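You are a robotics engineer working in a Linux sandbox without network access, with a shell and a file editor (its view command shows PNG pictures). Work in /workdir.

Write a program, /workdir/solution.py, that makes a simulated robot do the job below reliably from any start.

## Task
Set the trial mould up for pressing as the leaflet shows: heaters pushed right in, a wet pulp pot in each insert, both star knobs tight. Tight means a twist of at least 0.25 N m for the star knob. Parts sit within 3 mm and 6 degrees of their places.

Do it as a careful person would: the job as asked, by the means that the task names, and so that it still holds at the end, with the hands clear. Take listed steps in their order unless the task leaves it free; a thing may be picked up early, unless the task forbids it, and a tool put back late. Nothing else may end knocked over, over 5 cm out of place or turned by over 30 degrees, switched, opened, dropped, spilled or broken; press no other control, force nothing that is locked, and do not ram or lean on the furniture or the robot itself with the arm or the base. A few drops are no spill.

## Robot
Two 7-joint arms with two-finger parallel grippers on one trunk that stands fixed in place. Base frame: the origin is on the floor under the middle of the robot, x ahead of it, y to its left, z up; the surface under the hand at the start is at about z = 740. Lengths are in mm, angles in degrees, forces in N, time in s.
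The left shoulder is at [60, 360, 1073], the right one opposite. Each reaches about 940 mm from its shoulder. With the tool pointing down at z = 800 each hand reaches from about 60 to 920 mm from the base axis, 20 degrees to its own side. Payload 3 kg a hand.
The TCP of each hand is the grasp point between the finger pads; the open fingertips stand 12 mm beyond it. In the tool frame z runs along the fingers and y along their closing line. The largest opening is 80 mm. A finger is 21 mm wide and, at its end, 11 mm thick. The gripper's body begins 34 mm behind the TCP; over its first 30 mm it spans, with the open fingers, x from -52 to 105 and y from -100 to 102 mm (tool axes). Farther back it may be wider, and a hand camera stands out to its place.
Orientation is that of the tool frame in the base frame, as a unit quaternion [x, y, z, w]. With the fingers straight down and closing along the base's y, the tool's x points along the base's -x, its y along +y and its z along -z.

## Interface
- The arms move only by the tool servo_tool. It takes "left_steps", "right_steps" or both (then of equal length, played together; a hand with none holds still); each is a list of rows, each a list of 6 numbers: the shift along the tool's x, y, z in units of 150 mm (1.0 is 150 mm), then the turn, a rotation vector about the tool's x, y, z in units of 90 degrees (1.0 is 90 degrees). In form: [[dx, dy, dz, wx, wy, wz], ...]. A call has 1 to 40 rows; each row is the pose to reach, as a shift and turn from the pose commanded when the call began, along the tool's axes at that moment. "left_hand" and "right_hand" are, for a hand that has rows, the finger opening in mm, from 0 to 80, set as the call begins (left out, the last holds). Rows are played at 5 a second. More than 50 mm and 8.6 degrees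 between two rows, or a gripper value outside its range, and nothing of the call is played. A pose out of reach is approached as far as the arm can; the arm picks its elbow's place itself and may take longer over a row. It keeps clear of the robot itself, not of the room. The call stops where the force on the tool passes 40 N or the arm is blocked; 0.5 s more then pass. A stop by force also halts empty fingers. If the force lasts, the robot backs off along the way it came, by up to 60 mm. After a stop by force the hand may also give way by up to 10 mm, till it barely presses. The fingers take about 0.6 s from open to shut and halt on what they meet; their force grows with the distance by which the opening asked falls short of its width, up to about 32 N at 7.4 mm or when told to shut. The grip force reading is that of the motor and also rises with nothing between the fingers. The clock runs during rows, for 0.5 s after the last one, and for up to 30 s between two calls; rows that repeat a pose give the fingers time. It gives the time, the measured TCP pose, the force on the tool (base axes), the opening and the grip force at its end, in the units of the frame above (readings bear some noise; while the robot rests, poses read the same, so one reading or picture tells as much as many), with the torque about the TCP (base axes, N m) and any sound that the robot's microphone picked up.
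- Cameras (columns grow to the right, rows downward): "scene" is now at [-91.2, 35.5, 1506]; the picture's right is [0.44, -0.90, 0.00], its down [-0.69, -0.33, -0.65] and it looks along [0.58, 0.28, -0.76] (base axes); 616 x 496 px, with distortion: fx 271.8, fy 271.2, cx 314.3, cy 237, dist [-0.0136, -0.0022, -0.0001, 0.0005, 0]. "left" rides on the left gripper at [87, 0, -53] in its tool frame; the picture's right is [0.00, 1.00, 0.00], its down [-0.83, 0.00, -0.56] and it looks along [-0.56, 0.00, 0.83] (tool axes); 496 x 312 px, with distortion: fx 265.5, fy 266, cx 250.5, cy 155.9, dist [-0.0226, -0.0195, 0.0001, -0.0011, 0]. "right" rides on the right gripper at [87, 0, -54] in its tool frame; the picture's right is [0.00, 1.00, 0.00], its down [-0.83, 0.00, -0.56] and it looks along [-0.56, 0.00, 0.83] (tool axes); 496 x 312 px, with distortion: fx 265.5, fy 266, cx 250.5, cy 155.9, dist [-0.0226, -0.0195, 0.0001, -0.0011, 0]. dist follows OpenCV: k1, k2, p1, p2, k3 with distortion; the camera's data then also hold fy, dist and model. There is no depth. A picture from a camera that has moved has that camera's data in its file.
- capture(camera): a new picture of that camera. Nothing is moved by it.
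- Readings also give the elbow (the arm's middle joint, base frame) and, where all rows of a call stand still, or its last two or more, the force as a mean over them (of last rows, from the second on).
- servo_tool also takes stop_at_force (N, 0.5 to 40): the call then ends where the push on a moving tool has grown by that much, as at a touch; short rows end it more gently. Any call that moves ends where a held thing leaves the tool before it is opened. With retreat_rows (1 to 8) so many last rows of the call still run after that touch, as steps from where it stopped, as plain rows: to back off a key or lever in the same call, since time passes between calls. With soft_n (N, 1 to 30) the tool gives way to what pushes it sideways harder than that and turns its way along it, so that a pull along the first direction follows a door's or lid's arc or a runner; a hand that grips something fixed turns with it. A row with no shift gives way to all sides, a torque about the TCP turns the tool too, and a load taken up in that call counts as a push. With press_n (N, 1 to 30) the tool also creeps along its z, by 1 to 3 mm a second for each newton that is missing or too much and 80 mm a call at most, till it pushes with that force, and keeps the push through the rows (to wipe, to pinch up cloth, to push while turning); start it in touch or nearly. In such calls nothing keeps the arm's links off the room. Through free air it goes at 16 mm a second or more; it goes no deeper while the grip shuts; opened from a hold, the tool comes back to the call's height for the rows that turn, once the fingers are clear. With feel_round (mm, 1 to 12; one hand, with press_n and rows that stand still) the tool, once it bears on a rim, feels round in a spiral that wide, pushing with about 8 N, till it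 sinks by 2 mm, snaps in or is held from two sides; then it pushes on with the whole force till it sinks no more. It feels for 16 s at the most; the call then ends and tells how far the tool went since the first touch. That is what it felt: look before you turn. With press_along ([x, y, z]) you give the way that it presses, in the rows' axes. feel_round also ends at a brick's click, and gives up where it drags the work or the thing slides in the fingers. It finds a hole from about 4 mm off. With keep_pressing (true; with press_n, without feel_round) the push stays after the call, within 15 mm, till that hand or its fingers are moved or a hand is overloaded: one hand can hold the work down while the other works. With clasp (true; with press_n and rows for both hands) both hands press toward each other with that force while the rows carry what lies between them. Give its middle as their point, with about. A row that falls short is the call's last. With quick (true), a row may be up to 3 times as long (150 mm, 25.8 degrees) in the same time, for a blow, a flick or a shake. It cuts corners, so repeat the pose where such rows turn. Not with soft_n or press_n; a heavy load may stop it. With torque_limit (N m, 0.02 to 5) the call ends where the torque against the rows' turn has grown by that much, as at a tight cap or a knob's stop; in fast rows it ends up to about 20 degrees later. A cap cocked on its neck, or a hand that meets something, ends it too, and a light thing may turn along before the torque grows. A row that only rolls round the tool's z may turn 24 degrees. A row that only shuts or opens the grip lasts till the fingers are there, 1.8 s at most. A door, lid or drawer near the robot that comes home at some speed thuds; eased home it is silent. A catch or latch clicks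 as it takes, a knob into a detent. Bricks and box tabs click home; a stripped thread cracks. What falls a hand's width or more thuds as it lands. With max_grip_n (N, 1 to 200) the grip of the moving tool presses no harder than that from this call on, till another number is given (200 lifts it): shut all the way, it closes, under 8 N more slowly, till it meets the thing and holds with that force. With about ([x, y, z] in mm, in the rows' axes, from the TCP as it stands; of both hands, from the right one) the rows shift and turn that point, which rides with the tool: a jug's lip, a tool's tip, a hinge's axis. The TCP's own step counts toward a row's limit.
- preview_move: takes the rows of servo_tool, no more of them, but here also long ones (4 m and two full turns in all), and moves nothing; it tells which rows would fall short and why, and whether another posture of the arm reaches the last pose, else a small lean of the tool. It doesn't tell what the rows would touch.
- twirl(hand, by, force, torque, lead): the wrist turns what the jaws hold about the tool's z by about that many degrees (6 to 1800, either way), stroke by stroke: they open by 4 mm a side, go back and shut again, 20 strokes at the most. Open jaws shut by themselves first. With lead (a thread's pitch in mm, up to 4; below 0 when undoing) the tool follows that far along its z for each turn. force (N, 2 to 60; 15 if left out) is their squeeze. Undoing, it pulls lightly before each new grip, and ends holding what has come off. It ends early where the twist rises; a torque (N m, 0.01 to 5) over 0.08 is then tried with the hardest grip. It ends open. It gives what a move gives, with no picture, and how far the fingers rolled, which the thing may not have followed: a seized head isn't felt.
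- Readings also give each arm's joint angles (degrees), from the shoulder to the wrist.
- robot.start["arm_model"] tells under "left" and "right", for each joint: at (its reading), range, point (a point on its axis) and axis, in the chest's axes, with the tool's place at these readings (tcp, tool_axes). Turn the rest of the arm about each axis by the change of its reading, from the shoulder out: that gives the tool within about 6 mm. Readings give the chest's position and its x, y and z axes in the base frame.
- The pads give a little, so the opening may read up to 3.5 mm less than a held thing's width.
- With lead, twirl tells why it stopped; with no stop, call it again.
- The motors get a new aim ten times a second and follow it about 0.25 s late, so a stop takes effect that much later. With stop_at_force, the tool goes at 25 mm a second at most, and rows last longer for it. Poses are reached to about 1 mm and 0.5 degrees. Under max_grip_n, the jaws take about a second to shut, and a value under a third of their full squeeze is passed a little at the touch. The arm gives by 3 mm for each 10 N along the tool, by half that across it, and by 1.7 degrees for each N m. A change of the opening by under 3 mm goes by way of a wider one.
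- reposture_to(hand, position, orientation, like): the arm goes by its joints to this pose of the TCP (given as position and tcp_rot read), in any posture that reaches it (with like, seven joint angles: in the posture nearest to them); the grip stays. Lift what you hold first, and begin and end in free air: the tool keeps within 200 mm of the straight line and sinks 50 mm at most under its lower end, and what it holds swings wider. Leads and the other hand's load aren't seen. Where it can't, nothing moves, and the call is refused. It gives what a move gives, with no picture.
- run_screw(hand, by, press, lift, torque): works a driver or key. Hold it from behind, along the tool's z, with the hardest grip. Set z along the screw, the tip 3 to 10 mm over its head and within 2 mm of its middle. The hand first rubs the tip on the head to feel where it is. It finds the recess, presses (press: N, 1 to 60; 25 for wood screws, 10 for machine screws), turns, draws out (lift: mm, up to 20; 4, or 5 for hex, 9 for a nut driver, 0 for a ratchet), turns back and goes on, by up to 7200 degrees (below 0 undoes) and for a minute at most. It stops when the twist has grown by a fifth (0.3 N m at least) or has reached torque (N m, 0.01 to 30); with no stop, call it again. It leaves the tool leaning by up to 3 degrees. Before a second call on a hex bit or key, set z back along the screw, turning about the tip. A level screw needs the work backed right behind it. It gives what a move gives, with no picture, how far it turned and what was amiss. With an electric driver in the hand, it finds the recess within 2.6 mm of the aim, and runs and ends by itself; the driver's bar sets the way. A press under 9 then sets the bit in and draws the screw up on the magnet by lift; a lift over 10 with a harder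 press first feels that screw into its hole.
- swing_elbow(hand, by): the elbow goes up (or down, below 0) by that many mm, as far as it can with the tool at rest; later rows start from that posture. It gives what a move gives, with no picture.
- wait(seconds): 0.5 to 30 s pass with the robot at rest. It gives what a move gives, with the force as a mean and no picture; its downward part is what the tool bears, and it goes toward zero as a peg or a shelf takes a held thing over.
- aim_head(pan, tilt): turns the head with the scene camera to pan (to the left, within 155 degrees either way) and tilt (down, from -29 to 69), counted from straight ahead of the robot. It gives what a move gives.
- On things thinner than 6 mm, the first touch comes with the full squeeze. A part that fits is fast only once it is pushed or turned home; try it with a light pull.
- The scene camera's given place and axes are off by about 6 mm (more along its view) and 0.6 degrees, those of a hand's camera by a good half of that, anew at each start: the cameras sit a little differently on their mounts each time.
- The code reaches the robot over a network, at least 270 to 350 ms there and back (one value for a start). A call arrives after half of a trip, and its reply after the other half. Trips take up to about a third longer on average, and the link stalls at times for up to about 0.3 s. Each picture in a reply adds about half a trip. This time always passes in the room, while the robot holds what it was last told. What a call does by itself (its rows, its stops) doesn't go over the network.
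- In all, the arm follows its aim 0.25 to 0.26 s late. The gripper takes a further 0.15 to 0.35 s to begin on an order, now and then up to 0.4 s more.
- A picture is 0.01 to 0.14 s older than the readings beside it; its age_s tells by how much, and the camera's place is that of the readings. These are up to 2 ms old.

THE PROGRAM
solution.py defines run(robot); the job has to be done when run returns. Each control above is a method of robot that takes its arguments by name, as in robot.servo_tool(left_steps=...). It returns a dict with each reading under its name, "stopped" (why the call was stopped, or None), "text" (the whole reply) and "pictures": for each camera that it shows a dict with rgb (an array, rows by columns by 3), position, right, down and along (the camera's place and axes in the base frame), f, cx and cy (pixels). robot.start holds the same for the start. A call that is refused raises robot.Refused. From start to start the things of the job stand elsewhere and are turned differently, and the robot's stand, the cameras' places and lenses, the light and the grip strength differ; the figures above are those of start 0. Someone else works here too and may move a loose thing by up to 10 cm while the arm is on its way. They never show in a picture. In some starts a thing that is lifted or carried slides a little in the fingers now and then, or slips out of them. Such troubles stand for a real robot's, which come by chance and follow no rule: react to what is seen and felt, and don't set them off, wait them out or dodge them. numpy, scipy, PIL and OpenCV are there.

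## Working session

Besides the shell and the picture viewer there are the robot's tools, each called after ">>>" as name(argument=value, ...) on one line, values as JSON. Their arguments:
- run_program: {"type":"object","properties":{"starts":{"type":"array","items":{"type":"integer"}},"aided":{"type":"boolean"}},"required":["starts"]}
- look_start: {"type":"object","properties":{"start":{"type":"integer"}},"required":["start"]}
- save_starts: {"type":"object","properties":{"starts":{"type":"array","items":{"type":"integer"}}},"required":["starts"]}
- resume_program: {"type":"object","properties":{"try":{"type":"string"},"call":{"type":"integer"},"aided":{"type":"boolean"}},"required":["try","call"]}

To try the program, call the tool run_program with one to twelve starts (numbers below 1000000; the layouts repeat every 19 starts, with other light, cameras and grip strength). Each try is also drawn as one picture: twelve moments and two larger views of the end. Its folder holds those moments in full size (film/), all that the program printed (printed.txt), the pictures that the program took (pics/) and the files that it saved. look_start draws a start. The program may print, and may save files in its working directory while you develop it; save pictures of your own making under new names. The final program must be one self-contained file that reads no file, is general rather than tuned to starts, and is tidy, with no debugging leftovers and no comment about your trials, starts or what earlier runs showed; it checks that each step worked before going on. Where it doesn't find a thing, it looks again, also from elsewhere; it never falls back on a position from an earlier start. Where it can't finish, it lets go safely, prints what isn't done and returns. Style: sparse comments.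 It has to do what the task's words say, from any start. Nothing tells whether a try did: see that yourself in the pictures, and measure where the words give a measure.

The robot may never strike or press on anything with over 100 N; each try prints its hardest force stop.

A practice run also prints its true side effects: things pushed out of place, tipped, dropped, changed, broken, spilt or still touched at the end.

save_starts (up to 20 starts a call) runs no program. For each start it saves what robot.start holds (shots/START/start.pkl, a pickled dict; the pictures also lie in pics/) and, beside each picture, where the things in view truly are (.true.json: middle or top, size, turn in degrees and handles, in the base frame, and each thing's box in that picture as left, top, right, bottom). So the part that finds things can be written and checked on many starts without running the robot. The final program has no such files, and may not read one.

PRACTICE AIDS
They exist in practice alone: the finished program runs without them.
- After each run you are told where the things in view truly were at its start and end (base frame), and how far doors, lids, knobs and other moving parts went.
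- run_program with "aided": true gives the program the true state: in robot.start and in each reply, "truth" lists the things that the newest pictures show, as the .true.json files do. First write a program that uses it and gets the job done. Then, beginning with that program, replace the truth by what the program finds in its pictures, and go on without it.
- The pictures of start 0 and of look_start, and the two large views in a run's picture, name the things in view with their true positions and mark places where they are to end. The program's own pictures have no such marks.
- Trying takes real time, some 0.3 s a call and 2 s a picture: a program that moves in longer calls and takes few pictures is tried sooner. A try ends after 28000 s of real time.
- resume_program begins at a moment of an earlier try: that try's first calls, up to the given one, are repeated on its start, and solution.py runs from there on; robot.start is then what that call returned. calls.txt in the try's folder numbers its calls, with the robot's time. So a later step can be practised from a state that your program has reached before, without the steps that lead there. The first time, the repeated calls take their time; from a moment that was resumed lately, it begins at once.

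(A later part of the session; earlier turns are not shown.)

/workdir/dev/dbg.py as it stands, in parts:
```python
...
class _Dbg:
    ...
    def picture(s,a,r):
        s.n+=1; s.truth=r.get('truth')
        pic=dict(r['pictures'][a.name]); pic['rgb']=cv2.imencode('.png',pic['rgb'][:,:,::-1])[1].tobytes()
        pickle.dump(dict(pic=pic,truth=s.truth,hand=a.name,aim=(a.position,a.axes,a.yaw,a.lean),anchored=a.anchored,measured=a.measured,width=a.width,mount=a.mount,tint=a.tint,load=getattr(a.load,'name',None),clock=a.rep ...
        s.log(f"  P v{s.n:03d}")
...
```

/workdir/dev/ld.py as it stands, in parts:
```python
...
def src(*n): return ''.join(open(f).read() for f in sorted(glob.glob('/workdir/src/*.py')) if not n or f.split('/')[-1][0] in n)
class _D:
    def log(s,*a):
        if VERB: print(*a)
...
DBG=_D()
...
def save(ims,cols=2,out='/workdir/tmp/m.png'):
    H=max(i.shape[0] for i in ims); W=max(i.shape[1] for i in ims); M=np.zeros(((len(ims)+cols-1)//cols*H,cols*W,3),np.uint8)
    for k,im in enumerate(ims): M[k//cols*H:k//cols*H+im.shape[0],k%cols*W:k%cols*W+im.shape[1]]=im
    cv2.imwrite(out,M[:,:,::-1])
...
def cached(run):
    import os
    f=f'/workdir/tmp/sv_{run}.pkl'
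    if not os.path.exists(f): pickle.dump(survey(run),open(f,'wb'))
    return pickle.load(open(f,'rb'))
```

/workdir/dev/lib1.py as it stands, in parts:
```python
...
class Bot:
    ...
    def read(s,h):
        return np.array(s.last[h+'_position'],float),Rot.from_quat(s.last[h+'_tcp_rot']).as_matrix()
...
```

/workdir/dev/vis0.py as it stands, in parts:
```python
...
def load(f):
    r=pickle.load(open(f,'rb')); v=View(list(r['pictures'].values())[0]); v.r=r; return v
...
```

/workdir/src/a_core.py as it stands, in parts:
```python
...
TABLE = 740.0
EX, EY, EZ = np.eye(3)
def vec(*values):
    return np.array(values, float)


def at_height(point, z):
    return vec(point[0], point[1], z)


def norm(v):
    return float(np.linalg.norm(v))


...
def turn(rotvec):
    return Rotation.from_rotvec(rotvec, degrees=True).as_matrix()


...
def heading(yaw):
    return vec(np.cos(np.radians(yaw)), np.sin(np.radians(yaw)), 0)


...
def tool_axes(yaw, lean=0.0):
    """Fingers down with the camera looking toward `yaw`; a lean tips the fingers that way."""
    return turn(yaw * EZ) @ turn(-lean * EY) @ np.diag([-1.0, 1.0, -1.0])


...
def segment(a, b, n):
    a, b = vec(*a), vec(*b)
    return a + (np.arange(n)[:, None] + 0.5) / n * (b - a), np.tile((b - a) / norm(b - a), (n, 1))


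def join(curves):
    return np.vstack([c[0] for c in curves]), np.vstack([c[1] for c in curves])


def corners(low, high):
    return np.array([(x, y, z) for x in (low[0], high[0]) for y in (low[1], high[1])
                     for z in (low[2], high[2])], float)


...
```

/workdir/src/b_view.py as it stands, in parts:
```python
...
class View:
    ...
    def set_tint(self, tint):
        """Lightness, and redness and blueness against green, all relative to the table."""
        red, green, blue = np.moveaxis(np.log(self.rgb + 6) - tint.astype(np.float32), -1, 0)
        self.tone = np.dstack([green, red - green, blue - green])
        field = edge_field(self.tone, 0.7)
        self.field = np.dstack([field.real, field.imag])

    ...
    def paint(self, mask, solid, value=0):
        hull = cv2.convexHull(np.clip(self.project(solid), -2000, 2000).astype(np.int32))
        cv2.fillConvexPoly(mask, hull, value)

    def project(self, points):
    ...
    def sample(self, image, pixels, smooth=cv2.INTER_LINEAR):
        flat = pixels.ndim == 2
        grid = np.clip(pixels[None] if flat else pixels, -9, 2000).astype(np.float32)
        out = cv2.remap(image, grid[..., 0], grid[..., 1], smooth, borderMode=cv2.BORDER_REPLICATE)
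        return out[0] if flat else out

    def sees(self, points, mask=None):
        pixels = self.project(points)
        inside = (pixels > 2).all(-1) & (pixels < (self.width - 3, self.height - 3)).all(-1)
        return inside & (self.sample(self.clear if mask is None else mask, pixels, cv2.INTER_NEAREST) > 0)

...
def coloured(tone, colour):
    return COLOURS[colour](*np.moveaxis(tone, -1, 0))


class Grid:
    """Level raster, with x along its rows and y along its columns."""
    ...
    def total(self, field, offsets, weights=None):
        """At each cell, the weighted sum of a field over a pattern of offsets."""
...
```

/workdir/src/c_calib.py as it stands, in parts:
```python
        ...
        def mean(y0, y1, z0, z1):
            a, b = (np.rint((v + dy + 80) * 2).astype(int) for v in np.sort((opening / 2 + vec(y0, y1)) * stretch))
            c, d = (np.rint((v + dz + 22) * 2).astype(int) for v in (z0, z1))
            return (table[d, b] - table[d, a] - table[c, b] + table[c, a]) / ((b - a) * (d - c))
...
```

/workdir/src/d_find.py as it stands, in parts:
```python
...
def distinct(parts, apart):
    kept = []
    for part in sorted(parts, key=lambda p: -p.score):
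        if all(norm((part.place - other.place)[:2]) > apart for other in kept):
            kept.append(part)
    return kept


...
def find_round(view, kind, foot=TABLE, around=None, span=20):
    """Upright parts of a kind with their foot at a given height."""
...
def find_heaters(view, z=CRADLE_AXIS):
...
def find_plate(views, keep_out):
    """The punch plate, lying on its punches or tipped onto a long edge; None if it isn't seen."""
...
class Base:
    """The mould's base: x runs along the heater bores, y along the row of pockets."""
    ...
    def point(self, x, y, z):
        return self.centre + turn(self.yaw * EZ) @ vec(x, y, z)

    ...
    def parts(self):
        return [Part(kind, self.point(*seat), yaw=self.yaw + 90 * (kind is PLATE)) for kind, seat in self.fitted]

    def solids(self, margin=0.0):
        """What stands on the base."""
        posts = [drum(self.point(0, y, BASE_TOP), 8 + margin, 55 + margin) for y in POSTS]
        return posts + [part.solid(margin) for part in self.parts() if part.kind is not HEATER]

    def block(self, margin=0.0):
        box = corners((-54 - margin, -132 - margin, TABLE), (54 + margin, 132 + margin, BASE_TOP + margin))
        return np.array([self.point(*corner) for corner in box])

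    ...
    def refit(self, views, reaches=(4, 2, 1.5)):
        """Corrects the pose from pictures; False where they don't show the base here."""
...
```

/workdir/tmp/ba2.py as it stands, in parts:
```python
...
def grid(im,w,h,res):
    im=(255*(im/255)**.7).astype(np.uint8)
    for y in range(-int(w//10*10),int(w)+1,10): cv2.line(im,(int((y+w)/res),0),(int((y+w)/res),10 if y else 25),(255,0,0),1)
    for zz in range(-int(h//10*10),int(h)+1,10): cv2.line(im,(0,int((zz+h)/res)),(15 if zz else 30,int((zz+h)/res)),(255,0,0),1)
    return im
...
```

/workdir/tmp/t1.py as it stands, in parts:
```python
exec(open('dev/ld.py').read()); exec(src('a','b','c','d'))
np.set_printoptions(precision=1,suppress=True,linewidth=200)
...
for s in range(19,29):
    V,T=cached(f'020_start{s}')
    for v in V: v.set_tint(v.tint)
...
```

```bash
cd /workdir; cat > src/e_bench.py <<'E'
# ---------------------------------------------------------------- the bench

CLUTTER_HEIGHT = 30.0


def hand_boxes(opening, load=None):
    """The hand and what it holds, as boxes (low corner, high corner) in the tool's frame."""
    boxes = [((-26, -102, -300), (26, 102, -34)), ((26, -35, -300), (108, 35, -42)),
             ((-52, -50, -300), (-26, 50, -50)), ((-62, -75, -300), (62, 75, -100))]
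    for side in (-1, 1):
        for outer, front in ((14.5, 12), (21, -4), (27, -13)):
            low, high = sorted((side * opening / 2, side * (opening / 2 + outer)))
            boxes.append(((-10.5, low, -40), (10.5, high, front)))
    if load is HEATER:
        boxes.append(((-HEATER_TIP, -9, -9), (HEAD_BACK, 9, 10)))
    elif load is PLATE:
        boxes += [((-126, -24, -7), (126, 24, 10)), ((-82, -19, 0), (82, 19, 38))]
    elif load:
        boxes.append(((-load.radius, -load.radius, -20), (load.radius, load.radius, load.grip)))
    return np.array(boxes, float)


def clearance(cloud, position, yaw, lean, boxes):
    near = cloud[np.linalg.norm(cloud[:, :2] - position[:2], axis=1) < 220]
    local = ((near - position) @ tool_axes(yaw, lean))[:, None]
    gaps = np.maximum(np.maximum(boxes[:, 0] - local, local - boxes[:, 1]), 0)
    return float(np.sqrt((gaps ** 2).sum(-1).min(initial=1e4)))


def passing_height(cloud, position, yaw, lean, boxes):
    """The lowest TCP height at which the hand passes well over everything."""
    near = cloud[np.linalg.norm(cloud[:, :2] - position[:2], axis=1) < 260]
    local = (near - at_height(position, 0)) @ turn(yaw * EZ)
    height = TABLE + 70
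    for box in boxes:
        outline = corners(*box) @ tool_axes(0, lean).T
        low, high = outline.min(0), outline.max(0)
        under = ((local[:, :2] > low[:2] - 16) & (local[:, :2] < high[:2] + 16)).all(1)
        height = max(height, local[under, 2].max(initial=TABLE) - low[2] + 12)
    return height


class Bench:
    """What is known of the table: the base, loose parts, the leaflet, clutter and free room."""

    def __init__(self):
        self.grid = Grid(vec(640, 200, TABLE), (440, 760), 4)
        self.base, self.parts, self.leaflet = None, [], None
        self.free = np.zeros(self.grid.points.shape[:2], bool)
        self.clutter = self.wall = np.empty((0, 3))

    def loose(self, kind):
        return [part for part in self.parts if part.kind is kind]

    def left_to_fit(self, kind):
        return kind.count - sum(fitted is kind for fitted, _ in self.base.fitted)

    def beside_base(self, view):
        mask = view.clear.copy()
        for solid in [self.base.block(), *self.base.solids(1)]:
            view.paint(mask, solid)
        return mask

    def detect(self, view, kind):
        """Loose parts of a kind in one picture."""
        if not self.left_to_fit(kind):
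            return []
        found = find_heaters(view) if kind is HEATER else find_round(view, kind)
        mask = self.beside_base(view)
        return [part for part in found if view.sees((part.place + kind.height * EZ)[None], mask)[0]
                and not self.in_bore(part) and self.before_leaflet(part.place)]

    def in_bore(self, part):
        return any(part.kind is other.kind is HEATER and norm(part.place - other.place) < 20 for other in self.base.parts())

    def before_leaflet(self, point):
        if self.leaflet is None:
            return True
        depth, side, _ = (point - self.leaflet[0]) @ turn(self.leaflet[1] * EZ)
        return depth < 0 or abs(side) > 210

    def locate_base(self, views):
        fitted = self.base.fitted if self.base else []
        if self.base and self.base.refit(views, (5, 3, 1.5)):
            return True
        for place, yaw in find_base(views, () if any(kind is INSERT for kind, _ in fitted) else POCKETS):
            base = Base(place, yaw)
            base.fitted = fitted
            if base.refit(views, (5, 3, 1.5)):
                self.base = base
                return True
        return False

    def rebuild(self, views):
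        """Takes everything in afresh from pictures of the whole table."""
        points = self.grid.points
        seen = np.array([view.sees(points) for view in views])
        tones = np.array([view.sample(view.tone, view.project(points)) for view in views])
        self.free = (seen & coloured(tones, "table")).any(0)
        self.find_leaflet((seen & coloured(tones, "pale")).any(0) & ~self.free)
        self.parts = []
        for kind in (HEATER, *ROUND):
            found = [part for view in views for part in self.detect(view, kind)]
            self.parts += distinct(found, max(1.6 * kind.radius, 24))[:self.left_to_fit(kind)]
        if self.left_to_fit(PLATE):
            plate = find_plate(views, [self.base.block(3)])
            self.parts += [plate] * bool(plate)
        busy = np.zeros_like(self.free)
        for view in views:
            mask = view.clear.copy()
            for solid in [self.base.block(5), *self.base.solids(5), *(p.solid(5) for p in self.parts + self.base.parts())]:
                view.paint(mask, solid)
            busy |= view.sees(points, mask)
        labels, _ = ndimage.label(ndimage.binary_opening(self.free, iterations=2))
        largest = labels == np.bincount(labels[labels > 0]).argmax()
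        table = np.zeros(largest.shape, np.uint8)
        cv2.fillConvexPoly(table, cv2.convexHull(cv2.findNonZero(largest.astype(np.uint8))), 1)
        self.free &= table > 0
        busy = ndimage.binary_opening(busy & ~self.free & ndimage.binary_erosion(table, iterations=3))
        self.clutter = points[busy] + CLUTTER_HEIGHT * EZ

    def find_leaflet(self, white):
        """The leaflet stands like a tent: a long white foot with free table before and beside it."""
        sheet = Grid(vec(35, 0, 0), (25, 200), 25).points.reshape(-1, 3)
        front = segment((-8, -210, 0), (-8, 210, 0), 16)[0]
        sides = np.array([(x, y, 0) for x in (10, 30) for y in (-220, 220)], float)
        best = 1.3
        for yaw in range(-44, 45, 2):
            back = turn(yaw * EZ).T
            score = sum(weight * self.grid.total(field.astype(np.float32), offsets @ back) / len(offsets)
                        for weight, field, offsets in ((1, white, sheet), (1, self.free, front), (0.3, self.free, sides)))
            cell = np.unravel_index(score.argmax(), score.shape)
            if score[cell] > best:
                best, self.leaflet = score[cell], (self.grid.points[cell], yaw)
        DBG.log("leaflet", self.leaflet, best)  #DBG
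        if self.leaflet:
            face = [(z / 2.75 - 3, y, z) for z in range(0, 271, 10) for y in range(-216, 217, 12)]
            rear = [(193 - x, y, z) for x, y, z in face[::2]]
            self.wall = self.leaflet[0] + np.array(face + rear) @ turn(self.leaflet[1] * EZ).T

    def update(self, view):
        """Takes in the loose parts of one picture; returns those that it shows."""
        shown = []
        mask = self.beside_base(view)
        for kind in (HEATER, *ROUND):
            found = self.detect(view, kind)
            others = [p for p in self.loose(kind) if all(norm((p.place - f.place)[:2]) > 22 for f in found)]
            others.sort(key=lambda part: view.sees(part.top(), mask).mean())
            self.parts = [p for p in self.parts if p.kind is not kind] + (found + others)[:self.left_to_fit(kind)]
            shown += found
        return shown

    def cloud(self, without=None, clutter=True):
        """Points on top of everything that the hand could meet."""
        return np.vstack([self.base.top(), self.wall, self.clutter[:len(self.clutter) * clutter],
                          *(part.top() for part in self.parts if part is not without)])

    def route(self, start, end, boxes):
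        """Poses (x, y, z, yaw, lean) from above `start` to above `end`, low but over everything."""
        cloud, options = self.cloud(), []
        for gap in (None, 40, 110, 170) if self.leaflet else (None,):
            stops = [start, end]
            if gap:
                back = heading(self.leaflet[1])
                stops[1:1] = [np.r_[pose[:3] - back * max(0, (pose[:3] - self.leaflet[0]) @ back + gap), pose[3:]]
                              for pose in stops]
            stops = np.array(stops)
            steps = np.diff(stops, axis=0)
            marks = np.r_[0, np.cumsum(np.maximum(np.linalg.norm(steps[:, :2], axis=1),
                                                  3 * np.abs(steps[:, 3:]).max(1)) + 1e-3)]
            way = np.linspace(0, marks[-1], int(marks[-1] / 18) + 2)
            poses = np.column_stack([np.interp(way, marks, column) for column in stops.T])
            need = np.array([passing_height(cloud, pose[:3], *pose[3:], boxes) for pose in poses])
            need[[0, -1]] = np.maximum(need[[0, -1]], stops[[0, -1], 2])
            z = (need - 0.9 * np.abs(way[:, None] - way)).max(1)
            poses[:, 2] = np.minimum(np.maximum.accumulate(z), np.maximum.accumulate(z[::-1])[::-1])
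            options.append((poses[:, 2].max() + 0.1 * marks[-1], len(options), poses))
            if poses[:, 2].max() < max(start[2], end[2], 905) + 1:
                break
        return min(options)[2]

    def free_spots(self, kind, near):
        """Places on open table away from the base and its heater lanes, the nearest first."""
        points = self.grid.points[::3, ::3]
        room = ndimage.distance_transform_edt(self.free)[::3, ::3] * self.grid.step
        x, y, _ = np.moveaxis(np.abs(self.base.local(points) + 55 * EX), -1, 0)
        spots = points[(room > kind.radius + 26) & ((x > 175) | (y > 195))]
        for part in self.parts:
            if norm(part.place - near) > 1:
                gaps = np.linalg.norm(spots[:, None, :2] - part.top()[:, :2], axis=2).min(1)
                spots = spots[gaps > kind.radius + 36]
        return spots[np.argsort(np.linalg.norm(spots - near, axis=1))]


E
cat > tmp/t4.py <<'E'
exec(open('dev/ld.py').read()); exec(src('a','b','c','d','e'))
np.set_printoptions(precision=1,suppress=True,linewidth=200)
ims=[]
for s in range(19,29):
    V,T=cached(f'020_start{s}')
    for v in V: v.set_tint(v.tint)
    t0=time.time(); B=Bench(); B.locate_base(V); B.rebuild(V); pickle.dump(B,open(f'tmp/B{s}.pkl','wb'))
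    out=[]
    for p in B.parts:
        k=p.kind; c=B.cloud(p,k in ROUND); g=p.place+k.grip*EZ
        Y=[p.yaw] if k is HEATER else [p.yaw,p.yaw+180] if k is PLATE else range(-180,180,10)
        cl=[clearance(c,g,y,0,hand_boxes(k.opening)) for y in Y]; out.append(f'{k.name[:3]}{max(cl):.0f}')
    lanes=[[(p.kind.name,round(c)) for p in B.parts if p.kind is not HEATER for c in [min(clearance(p.top(),B.base.point(x,y,764),0,0,hand_boxes(36,HEATER)) for x in range(-140,-70,10))] if c<12] for y in POCKETS]
    lc=[round(min(clearance(B.clutter,B.base.point(x,y,764),0,0,hand_boxes(36,HEATER)) for x in range(-140,-70,10))) for y in POCKETS]
    print(s,round(time.time()-t0),len(B.parts),B.leaflet[0][:2]-B.base.centre[:2],B.leaflet[1],' '.join(out),lanes,lc)
    im=np.zeros(B.free.shape+(3,),np.uint8); im[B.free]=(0,80,0)
    def put(P,c):
        ij=np.rint((P[:,:2]-B.grid.points[0,0,:2])/4).astype(int); ok=((ij>=0)&(ij<im.shape[:2])).all(1); im[ij[ok,0],ij[ok,1]]=c
    put(B.clutter,(200,200,200)); put(B.wall,(255,0,255)); put(B.base.top(),(0,150,255))
    for p in B.parts: put(p.top(),(255,255,0))
    put(B.free_spots(INSERT,vec(500,0,740)),(0,200,0))
    ims.append(cv2.resize(im[::-1,::-1],None,fx=1.6,fy=1.6,interpolation=cv2.INTER_NEAREST))
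save(ims[:9],3)
E
python3 tmp/t4.py
```

```text
19 24 15 [221.1 -19.5] -8 hea6 hea6 hea6 sen10 ins45 ins39 ins40 pot26 pot43 pot20 sle56 sle12 sta42 sta53 pun44 [[], [], []] [28, 64, 100]
20 22 15 [151.2 -24. ] -4 hea6 hea8 hea6 sen35 ins35 ins31 ins32 pot31 pot33 pot25 sle29 sle6 sta38 sta7 pun0 [[('sleeve', 0)], [('sleeve', 0)], [('pot', 0)]] [28, 65, 100]
21 14 15 [238.  -90.2] 6 hea6 hea6 hea6 sen36 ins32 ins41 ins39 pot38 pot27 pot38 sle39 sle36 sta67 sta26 pun62 [[], [('pot', 0)], [('pot', 0)]] [42, 100, 100]
22 16 15 [207.5 -50.8] -16 hea6 hea6 hea6 sen14 ins30 ins35 ins32 pot20 pot35 pot27 sle35 sle13 sta59 sta33 pun44 [[], [], [('insert', 0)]] [33, 85, 100]
23 16 15 [225.9 -32. ] -2 hea7 hea6 hea6 sen39 ins54 ins38 ins39 pot38 pot25 pot26 sle50 sle20 sta40 sta45 pun53 [[], [('insert', 0)], [('insert', 0)]] [20, 38, 94]
24 20 15 [ 181.1 -113.8] -8 hea5 hea8 hea5 sen18 ins100 ins29 ins41 pot33 pot17 pot20 sle39 sle19 sta40 sta24 pun44 [[('sleeve', 10)], [('insert', 5)], [('insert', 0)]] [32, 85, 94]
25 13 15 [224.  -38.2] 2 hea6 hea6 hea7 sen71 ins40 ins58 ins51 pot30 pot30 pot33 sle59 sle14 sta40 sta44 pun45 [[], [('pot', 0)], [('pot', 0)]] [28, 73, 100]
26 15 15 [207.4  -4.3] 2 hea5 hea7 hea5 sen43 ins59 ins45 ins60 pot43 pot17 pot33 sle37 sle53 sta56 sta20 pun25 [[], [('sleeve', 0)], [('sleeve', 0)]] [41, 98, 100]
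27 17 15 [186.6 -92.1] 2 hea7 hea7 hea8 sen25 ins61 ins32 ins39 pot22 pot11 pot34 sle14 sle24 sta30 sta36 pun58 [[], [('sleeve', 0)], [('insert', 0), ('sleeve', 0)]] [31, 83, 100]
28 14 15 [225.3 -46.3] -12 hea5 hea8 hea5 sen28 ins52 ins36 ins32 pot45 pot50 pot29 sle41 sle24 sta53 sta52 pun60 [[], [], []] [28, 70, 94]
```

View /workdir/tmp/m.png

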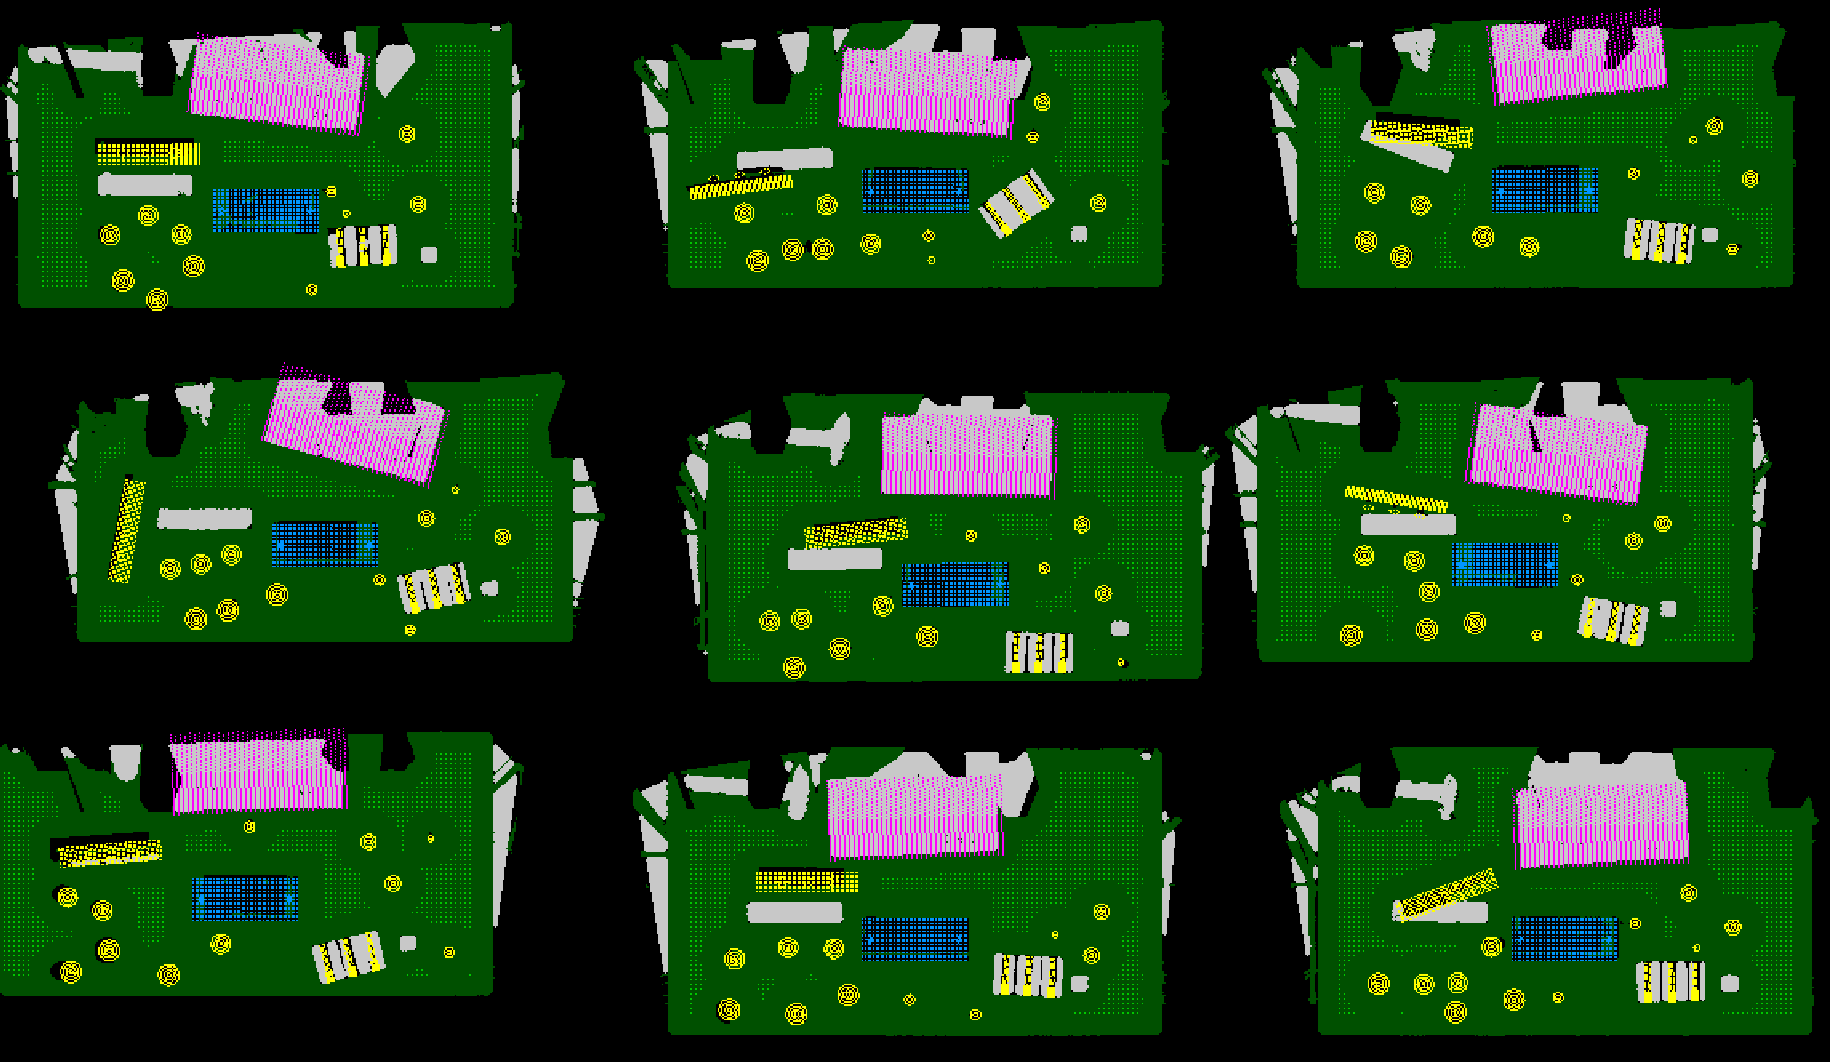

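```bash
cd /workdir && ls -la . src dev tmp | head -100 && cat src/a_core.py src/b_view.py
```

```text
.:
total 56
drwxr-xr-x  9 agent agent  4096 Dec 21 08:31 .
drwxr-xr-x 22 root  root   4096 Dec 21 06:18 ..
drwxr-xr-x  2 agent agent  4096 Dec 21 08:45 dev
drwxr-xr-x  2 agent agent  4096 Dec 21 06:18 pics
drwxr-xr-x 44 agent agent  4096 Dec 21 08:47 runs
drwxr-xr-x 21 agent agent  4096 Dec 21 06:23 shots
-rw-r--r--  1 agent agent 17566 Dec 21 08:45 solution.py
drwxr-xr-x  2 agent agent  4096 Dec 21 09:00 src
drwxr-xr-x  3 agent agent  4096 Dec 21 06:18 start0
drwxr-xr-x  2 agent agent  4096 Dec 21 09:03 tmp

dev:
total 108
drwxr-xr-x 2 agent agent 4096 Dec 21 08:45 .
drwxr-xr-x 9 agent agent 4096 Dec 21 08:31 ..
-rw-r--r-- 1 agent agent  444 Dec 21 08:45 build.py
-rw-r--r-- 1 agent agent 1401 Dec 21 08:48 dbg.py
-rw-r--r-- 1 agent agent  709 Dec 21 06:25 ex1.py
-rw-r--r-- 1 agent agent  953 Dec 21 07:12 ex10.py
-rw-r--r-- 1 agent agent 3613 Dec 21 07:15 ex11.py
-rw-r--r-- 1 agent agent 2779 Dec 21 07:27 ex12.py
-rw-r--r-- 1 agent agent 1240 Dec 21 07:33 ex13.py
-rw-r--r-- 1 agent agent  695 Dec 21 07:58 ex14.py
-rw-r--r-- 1 agent agent 1089 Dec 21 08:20 ex15.py
-rw-r--r-- 1 agent agent 1288 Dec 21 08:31 ex16.py
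-rw-r--r-- 1 agent agent  871 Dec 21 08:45 ex17.py
-rw-r--r-- 1 agent agent 1406 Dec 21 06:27 ex2.py
-rw-r--r-- 1 agent agent  770 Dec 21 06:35 ex3.py
-rw-r--r-- 1 agent agent 1717 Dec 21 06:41 ex4.py
-rw-r--r-- 1 agent agent 2326 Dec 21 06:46 ex5.py
-rw-r--r-- 1 agent agent 3784 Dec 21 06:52 ex6.py
-rw-r--r-- 1 agent agent 1594 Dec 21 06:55 ex7.py
-rw-r--r-- 1 agent agent 3423 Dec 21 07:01 ex8.py
-rw-r--r-- 1 agent agent 1656 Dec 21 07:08 ex9.py
-rw-r--r-- 1 agent agent 2010 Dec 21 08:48 ld.py
-rw-r--r-- 1 agent agent 1754 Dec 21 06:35 lib0.py
-rw-r--r-- 1 agent agent 3128 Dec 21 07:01 lib1.py
-rw-r--r-- 1 agent agent  791 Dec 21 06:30 mont.py
-rw-r--r-- 1 agent agent  281 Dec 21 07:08 pr.py
-rw-r--r-- 1 agent agent 2999 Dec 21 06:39 vis0.py

src:
total 64
drwxr-xr-x 2 agent agent  4096 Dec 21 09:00 .
drwxr-xr-x 9 agent agent  4096 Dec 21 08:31 ..
-rw-r--r-- 1 agent agent  1945 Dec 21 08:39 a_core.py
-rw-r--r-- 1 agent agent 10536 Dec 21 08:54 b_view.py
-rw-r--r-- 1 agent agent  2981 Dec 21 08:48 c_calib.py
-rw-r--r-- 1 agent agent 14463 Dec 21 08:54 d_find.py
-rw-r--r-- 1 agent agent  9913 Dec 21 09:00 e_bench.py
-rw-r--r-- 1 agent agent  4787 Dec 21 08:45 f_arm.py

tmp:
total 567816
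drwxr-xr-x 2 agent agent     4096 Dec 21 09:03 .
drwxr-xr-x 9 agent agent     4096 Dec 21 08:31 ..
-rw-r--r-- 1 agent agent  2360449 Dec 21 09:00 B19.pkl
-rw-r--r-- 1 agent agent  2359753 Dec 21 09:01 B20.pkl
-rw-r--r-- 1 agent agent  2300374 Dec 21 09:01 B21.pkl
-rw-r--r-- 1 agent agent  2333737 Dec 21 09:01 B22.pkl
-rw-r--r-- 1 agent agent  2357089 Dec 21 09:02 B23.pkl
-rw-r--r-- 1 agent agent  2365081 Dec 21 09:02 B24.pkl
-rw-r--r-- 1 agent agent  2302366 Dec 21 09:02 B25.pkl
-rw-r--r-- 1 agent agent  2396974 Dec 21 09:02 B26.pkl
-rw-r--r-- 1 agent agent  2370358 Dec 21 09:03 B27.pkl
-rw-r--r-- 1 agent agent  2266393 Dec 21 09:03 B28.pkl
-rw-r--r-- 1 agent agent   706214 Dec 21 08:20 a.png
-rw-r--r-- 1 agent agent  1235301 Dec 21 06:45 b.png
-rw-r--r-- 1 agent agent     2928 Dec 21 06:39 ba.py
-rw-r--r-- 1 agent agent     3040 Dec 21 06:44 ba2.py
-rw-r--r-- 1 agent agent     2598 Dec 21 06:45 ba3.py
-rw-r--r-- 1 agent agent     9434 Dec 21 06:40 ba_poses.pkl
-rw-r--r-- 1 agent agent    12794 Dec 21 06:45 ba_poses2.pkl
-rw-r--r-- 1 agent agent  1637784 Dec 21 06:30 c.png
-rw-r--r-- 1 agent agent  1897705 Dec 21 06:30 d.png
-rw-r--r-- 1 agent agent      788 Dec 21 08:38 f1.py
-rw-r--r-- 1 agent agent      987 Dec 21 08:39 f2.py
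-rw-r--r-- 1 agent agent      975 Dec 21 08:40 f3.py
-rw-r--r-- 1 agent agent     2888 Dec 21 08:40 f4.py
-rw-r--r-- 1 agent agent     2463 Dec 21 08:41 f5.py
-rw-r--r-- 1 agent agent      473 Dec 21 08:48 f6.py
-rw-r--r-- 1 agent agent     2425 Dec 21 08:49 f7.py
-rw-r--r-- 1 agent agent  1663662 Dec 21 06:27 l800.png
-rw-r--r-- 1 agent agent  1874170 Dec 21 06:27 l870.png
-rw-r--r-- 1 agent agent  1804531 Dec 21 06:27 l940.png
-rw-r--r-- 1 agent agent   268919 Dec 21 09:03 m.png
-rw-r--r-- 1 agent agent     2453 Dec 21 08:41 mounts.pkl
-rw-r--r-- 1 agent agent  1397571 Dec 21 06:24 ov0.png
-rw-r--r-- 1 agent agent  1361094 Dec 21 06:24 ov1.png
-rw-r--r-- 1 agent agent  1406346 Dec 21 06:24 ov2.png
-rw-r--r-- 1 agent agent   231145 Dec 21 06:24 ov3.png
-rw-r--r-- 1 agent agent 54275105 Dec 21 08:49 sv_020_start19.pkl
-rw-r--r-- 1 agent agent 54215773 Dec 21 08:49 sv_020_start20.pkl
-rw-r--r-- 1 agent agent 54217690 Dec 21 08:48 sv_020_start21.pkl
-rw-r--r-- 1 agent agent 54331468 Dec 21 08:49 sv_020_start22.pkl
-rw-r--r-- 1 agent agent 54234054 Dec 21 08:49 sv_020_start23.pkl
-rw-r--r-- 1 agent agent 54274786 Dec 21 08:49 sv_020_start24.pkl
-rw-r--r-- 1 agent agent 54101576 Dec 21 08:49 sv_020_start25.pkl
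"""Sets the trial mould up for pressing, in the leaflet's order: heaters, sensor,
inserts, pots, stop sleeves, punch plate, star knobs. Millimetres and degrees."""
from dataclasses import dataclass

import cv2
import numpy as np
from scipy import ndimage
from scipy.optimize import least_squares
from scipy.spatial.transform import Rotation

TABLE = 740.0
EX, EY, EZ = np.eye(3)


def vec(*values):
    return np.array(values, float)


def at_height(point, z):
    return vec(point[0], point[1], z)


def norm(v):
    return float(np.linalg.norm(v))


def wrap(angle, period=360.0):
    return (angle + period / 2) % period - period / 2


def turn(rotvec):
    return Rotation.from_rotvec(rotvec, degrees=True).as_matrix()


def rotvec(matrix):
    return Rotation.from_matrix(matrix).as_rotvec(degrees=True)


def heading(yaw):
    return vec(np.cos(np.radians(yaw)), np.sin(np.radians(yaw)), 0)


def bearing(v):
    return float(np.degrees(np.arctan2(v[1], v[0])))


def tool_axes(yaw, lean=0.0):
    """Fingers down with the camera looking toward `yaw`; a lean tips the fingers that way."""
    return turn(yaw * EZ) @ turn(-lean * EY) @ np.diag([-1.0, 1.0, -1.0])


def circle(centre, radius, n, u=EX, v=EY):
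    """Points on a circle, and their tangents."""
    a = np.arange(n)[:, None] * 2 * np.pi / n
    return centre + radius * (np.cos(a) * u + np.sin(a) * v), np.cos(a) * v - np.sin(a) * u


def segment(a, b, n):
    a, b = vec(*a), vec(*b)
    return a + (np.arange(n)[:, None] + 0.5) / n * (b - a), np.tile((b - a) / norm(b - a), (n, 1))


def join(curves):
    return np.vstack([c[0] for c in curves]), np.vstack([c[1] for c in curves])


def corners(low, high):
    return np.array([(x, y, z) for x in (low[0], high[0]) for y in (low[1], high[1])
                     for z in (low[2], high[2])], float)


def drum(foot, radius, height):
    ring = circle(foot, radius, 16)[0]
    return np.vstack([ring, ring + height * EZ])


# ---------------------------------------------------------------- pictures

def edge_field(tone, blur):
    """Edge strength (0 to 1) and doubled gradient angle, as complex numbers."""
    down, across = np.gradient(cv2.GaussianBlur(tone, (0, 0), blur), axis=(0, 1))
    field = ((down + 1j * across) ** 2).sum(-1)
    return (field / (np.abs(field) + 0.03 ** 2)).astype(np.complex64)


class View:
    """A hand camera's picture, placed by the tool's pose and the camera's mount."""

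    def __init__(self, picture, tcp, axes, opening, mount):
        self.rgb = cv2.GaussianBlur(picture["rgb"].astype(np.float32), (0, 0), 0.5)
        self.height, self.width = self.rgb.shape[:2]
        self.focal = vec(picture["f"], picture.get("fy", picture["f"]))
        self.middle = vec(picture["cx"], picture["cy"])
        self.dist = picture.get("dist", [0.0] * 5)
        self.tcp, self.tool, self.opening = tcp, axes, opening
        self.place(mount)

    def place(self, mount):
        self.eye = self.tcp + self.tool @ mount[0]
        self.axes = self.tool @ mount[1]
        self.clear = np.ones((self.height, self.width), np.uint8)
        for side in (-1, 1):
            for inner, outer, back, front in ((0, 16, -14, 13), (4, 29, -36, -8)):
                box = corners((-11.5, side * (self.opening / 2 + inner - 1), back),
                              (11.5, side * (self.opening / 2 + outer), front))
                self.paint(self.clear, self.tcp + box @ self.tool.T)

    def set_tint(self, tint):
        """Lightness, and redness and blueness against green, all relative to the table."""
        red, green, blue = np.moveaxis(np.log(self.rgb + 6) - tint.astype(np.float32), -1, 0)
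        self.tone = np.dstack([green, red - green, blue - green])
        field = edge_field(self.tone, 0.7)
        self.field = np.dstack([field.real, field.imag])

    def support(self, points, tangents):
        """How well the picture's edges run along a model's (1 at best), and the share in sight."""
        pixels = self.project(points)
        du, dv = (self.project(points + 0.2 * tangents) - pixels).T
        doubled = 2 * np.arctan2(du, dv)
        agreement = -(self.sample(self.field, pixels) * np.c_[np.cos(doubled), np.sin(doubled)]).sum(1)
        facing = tangents.any(1)
        seen = self.sees(points) & facing
        return agreement[seen].sum() / max(seen.sum(), 1), seen.sum() / max(facing.sum(), 1)

    def paint(self, mask, solid, value=0):
        hull = cv2.convexHull(np.clip(self.project(solid), -2000, 2000).astype(np.int32))
        cv2.fillConvexPoly(mask, hull, value)

    def project(self, points):
        q = (points - self.eye) @ self.axes
        depth = np.maximum(q[..., 2], 1.0)
        x, y = q[..., 0] / depth, q[..., 1] / depth
        k1, k2, p1, p2, k3 = self.dist
        r2 = np.minimum(x * x + y * y, 1.6)
        gain = 1 + r2 * (k1 + r2 * (k2 + r2 * k3))
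        u = x * gain + 2 * p1 * x * y + p2 * (r2 + 2 * x * x)
        v = y * gain + p1 * (r2 + 2 * y * y) + 2 * p2 * x * y
        return np.stack([u, v], -1) * self.focal + self.middle

    def ray(self, pixel):
        matrix = np.array([[self.focal[0], 0, self.middle[0]], [0, self.focal[1], self.middle[1]], [0, 0, 1]])
        x, y = cv2.undistortPoints(vec(*pixel).reshape(1, 1, 2), matrix, vec(*self.dist)).ravel()
        return self.axes @ vec(x, y, 1)

    def on_level(self, pixel, z):
        ray = self.ray(pixel)
        return self.eye + ray * (z - self.eye[2]) / min(ray[2], -1e-3)

    def sample(self, image, pixels, smooth=cv2.INTER_LINEAR):
        flat = pixels.ndim == 2
        grid = np.clip(pixels[None] if flat else pixels, -9, 2000).astype(np.float32)
        out = cv2.remap(image, grid[..., 0], grid[..., 1], smooth, borderMode=cv2.BORDER_REPLICATE)
        return out[0] if flat else out

    def sees(self, points, mask=None):
        pixels = self.project(points)
        inside = (pixels > 2).all(-1) & (pixels < (self.width - 3, self.height - 3)).all(-1)
        return inside & (self.sample(self.clear if mask is None else mask, pixels, cv2.INTER_NEAREST) > 0)

    def colour(self, points):
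        return self.sample(self.rgb, self.project(points))

    def edges(self, points, tangents, reach):
        """The picture's edges within `reach` pixels of model edges: places, normals, validity."""
        pixels = self.project(points)
        along = self.project(points + 0.2 * tangents) - pixels
        along /= np.linalg.norm(along, axis=1, keepdims=True) + 1e-9
        normal = np.c_[-along[:, 1], along[:, 0]]
        offsets = np.arange(-reach - 1, reach + 1.01, 0.25)
        line = pixels[:, None] + offsets[:, None] * normal[:, None]
        profile = sum(self.sample(self.rgb, line + k * along[:, None], cv2.INTER_CUBIC) for k in (-0.7, 0, 0.7)) / 3
        slope = np.linalg.norm(profile[:, 4:] - profile[:, :-4], axis=2)
        offsets = offsets[2:-2]
        peaks = (slope[:, 1:-1] >= slope[:, :-2]) & (slope[:, 1:-1] > slope[:, 2:])
        score = slope[:, 1:-1] * peaks * np.exp(-0.5 * (offsets[1:-1] / reach) ** 2)
        rows, best = np.arange(len(points)), score.argmax(1) + 1
        before, peak, after = slope[rows, best - 1], slope[rows, best], slope[rows, best + 1]
        shift = offsets[best] + 0.125 * (before - after) / np.minimum(before - 2 * peak + after, -1e-6)
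        return pixels + shift[:, None] * normal, normal, score.max(1) > 5


def fit_edges(views, model, guess, spread, reaches=(4, 2, 1.5), masks=None):
    """Moves a model's edges onto the pictures' edges.

    model(view, parameters) gives points and tangents (zero where hidden); spread is the guess's uncertainty.
    Returns the parameters, the share of the visible edges that fit, and their number."""
    guess = vec(*guess)
    best, share, count = guess, 0.0, 0
    for reach in reaches:
        matches, visible = [], 0
        for i, view in enumerate(views):
            points, tangents = model(view, best)
            found, normal, valid = view.edges(points, tangents, reach)
            seen = view.sees(points, masks and masks[i]) & tangents.any(1)
            visible += seen.sum()
            matches.append((view, valid & seen, found[valid & seen], normal[valid & seen]))
        if sum(len(m[2]) for m in matches) < 6:
            return best, 0.0, 0

        def misfit(p):
            return np.concatenate([((view.project(model(view, p)[0][used]) - found) * normal).sum(1)
                                   for view, used, found, normal in matches])

        def cost(p):
            error, scale = misfit(p), 0.3 * reach
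            robust = np.sign(error) * scale * np.sqrt(np.log1p((error / scale) ** 2))
            return np.r_[robust, (p - guess) / spread]

        best = guess + least_squares(lambda d: cost(guess + d), best - guess, max_nfev=15).x
        count = int((np.abs(misfit(best)) < 1.0).sum())
        share = count / visible
    return best, share, count


def table_tint(views):
    points = Grid(vec(560, 250, TABLE), (180, 420), 8).points
    tones = np.log(np.vstack([view.colour(points)[view.sees(points)] for view in views]) + 6)
    return np.median(tones - tones[:, 1:2], axis=0) + np.median(tones[:, 1])


COLOURS = {
    "table": lambda light, red, blue: (abs(red + blue) < 0.10) & (abs(red - blue) < 0.08),
    "brass": lambda light, red, blue: (red - blue > 0.33) & (blue < -0.14) | (light > 0.55) & (blue < -0.06) & (red > -0.05),
    "pulp": lambda light, red, blue: (abs(red - 0.17) < 0.07) & (abs(blue) < 0.045) & (light > -0.4),
    "blue": lambda light, red, blue: (blue > 0.2) & (blue - red > 0.3),
    "green": lambda light, red, blue: (red < -0.17) & (blue < -0.12),
    "red": lambda light, red, blue: (red > 0.33) & (blue > -0.1),
    "pale": lambda light, red, blue: (abs(red - 0.13) < 0.09) & (abs(blue - 0.08) < 0.1) & (red + blue > 0.11) & (light > -0.35),
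    "steel": lambda light, red, blue: (abs(red - 0.11) < 0.09) & (blue > 0.03) & (blue < 0.2) & (red - blue < 0.07),
    "black": lambda light, red, blue: (light < -0.2) & (red + blue > 0.07) & (abs(red - blue) < 0.25),
}


def coloured(tone, colour):
    return COLOURS[colour](*np.moveaxis(tone, -1, 0))


class Grid:
    """Level raster, with x along its rows and y along its columns."""

    def __init__(self, centre, half, step):
        self.step = step
        x, y = (c + np.arange(-h, h + 1e-6, step) for c, h in zip(centre, np.broadcast_to(half, 2)))
        self.points = np.stack(np.broadcast_arrays(x[:, None], y[None], centre[2]), -1).astype(float)

    def total(self, field, offsets, weights=None):
        """At each cell, the weighted sum of a field over a pattern of offsets."""
        cells = np.rint(offsets[:, :2] / self.step).astype(int)
        rim = np.abs(cells).max()
        padded = np.pad(field, rim)
        rows, columns = field.shape
        out = np.zeros_like(field)
        for k, (i, j) in enumerate(cells + rim):
            part = padded[i:i + rows, j:j + columns]
            out += part if weights is None else part * weights[k]
        return out

    def peaks(self, score, least, apart):
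        size = 2 * int(apart / self.step) + 1
        cells = np.argwhere((score >= least) & (score == ndimage.maximum_filter(score, size)))
        return sorted(map(tuple, cells), key=lambda cell: -score[cell])


class Level:
    """A picture laid out on a level plane, where patterns of edges and colours are sought."""

    def __init__(self, view, grid):
        self.grid = grid
        self.seen = view.sees(grid.points).astype(np.float32)
        self.tone = view.sample(view.tone, view.project(grid.points))
        self.edge = self.seen * edge_field(self.tone, 0.9)

    def blank(self, view, solid):
        """Leaves out what a known solid covers."""
        mask = np.ones_like(view.clear)
        view.paint(mask, solid)
        outside = view.sees(self.grid.points, mask)
        self.seen *= outside
        self.edge *= outside

    def edge_score(self, points, tangents):
        """How well edges run along the pattern (1 at best), and the share of it in sight."""
        weights = (-(tangents[:, 0] - 1j * tangents[:, 1]) ** 2).astype(np.complex64)
        seen = self.grid.total(self.seen, points)
        return self.grid.total(self.edge, points, weights).real / np.maximum(seen, 1), seen / len(points)

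    def colour_score(self, points, colour):
        hits = self.grid.total(coloured(self.tone, colour) * self.seen, points)
        return hits / np.maximum(self.grid.total(self.seen, points), 1)
```

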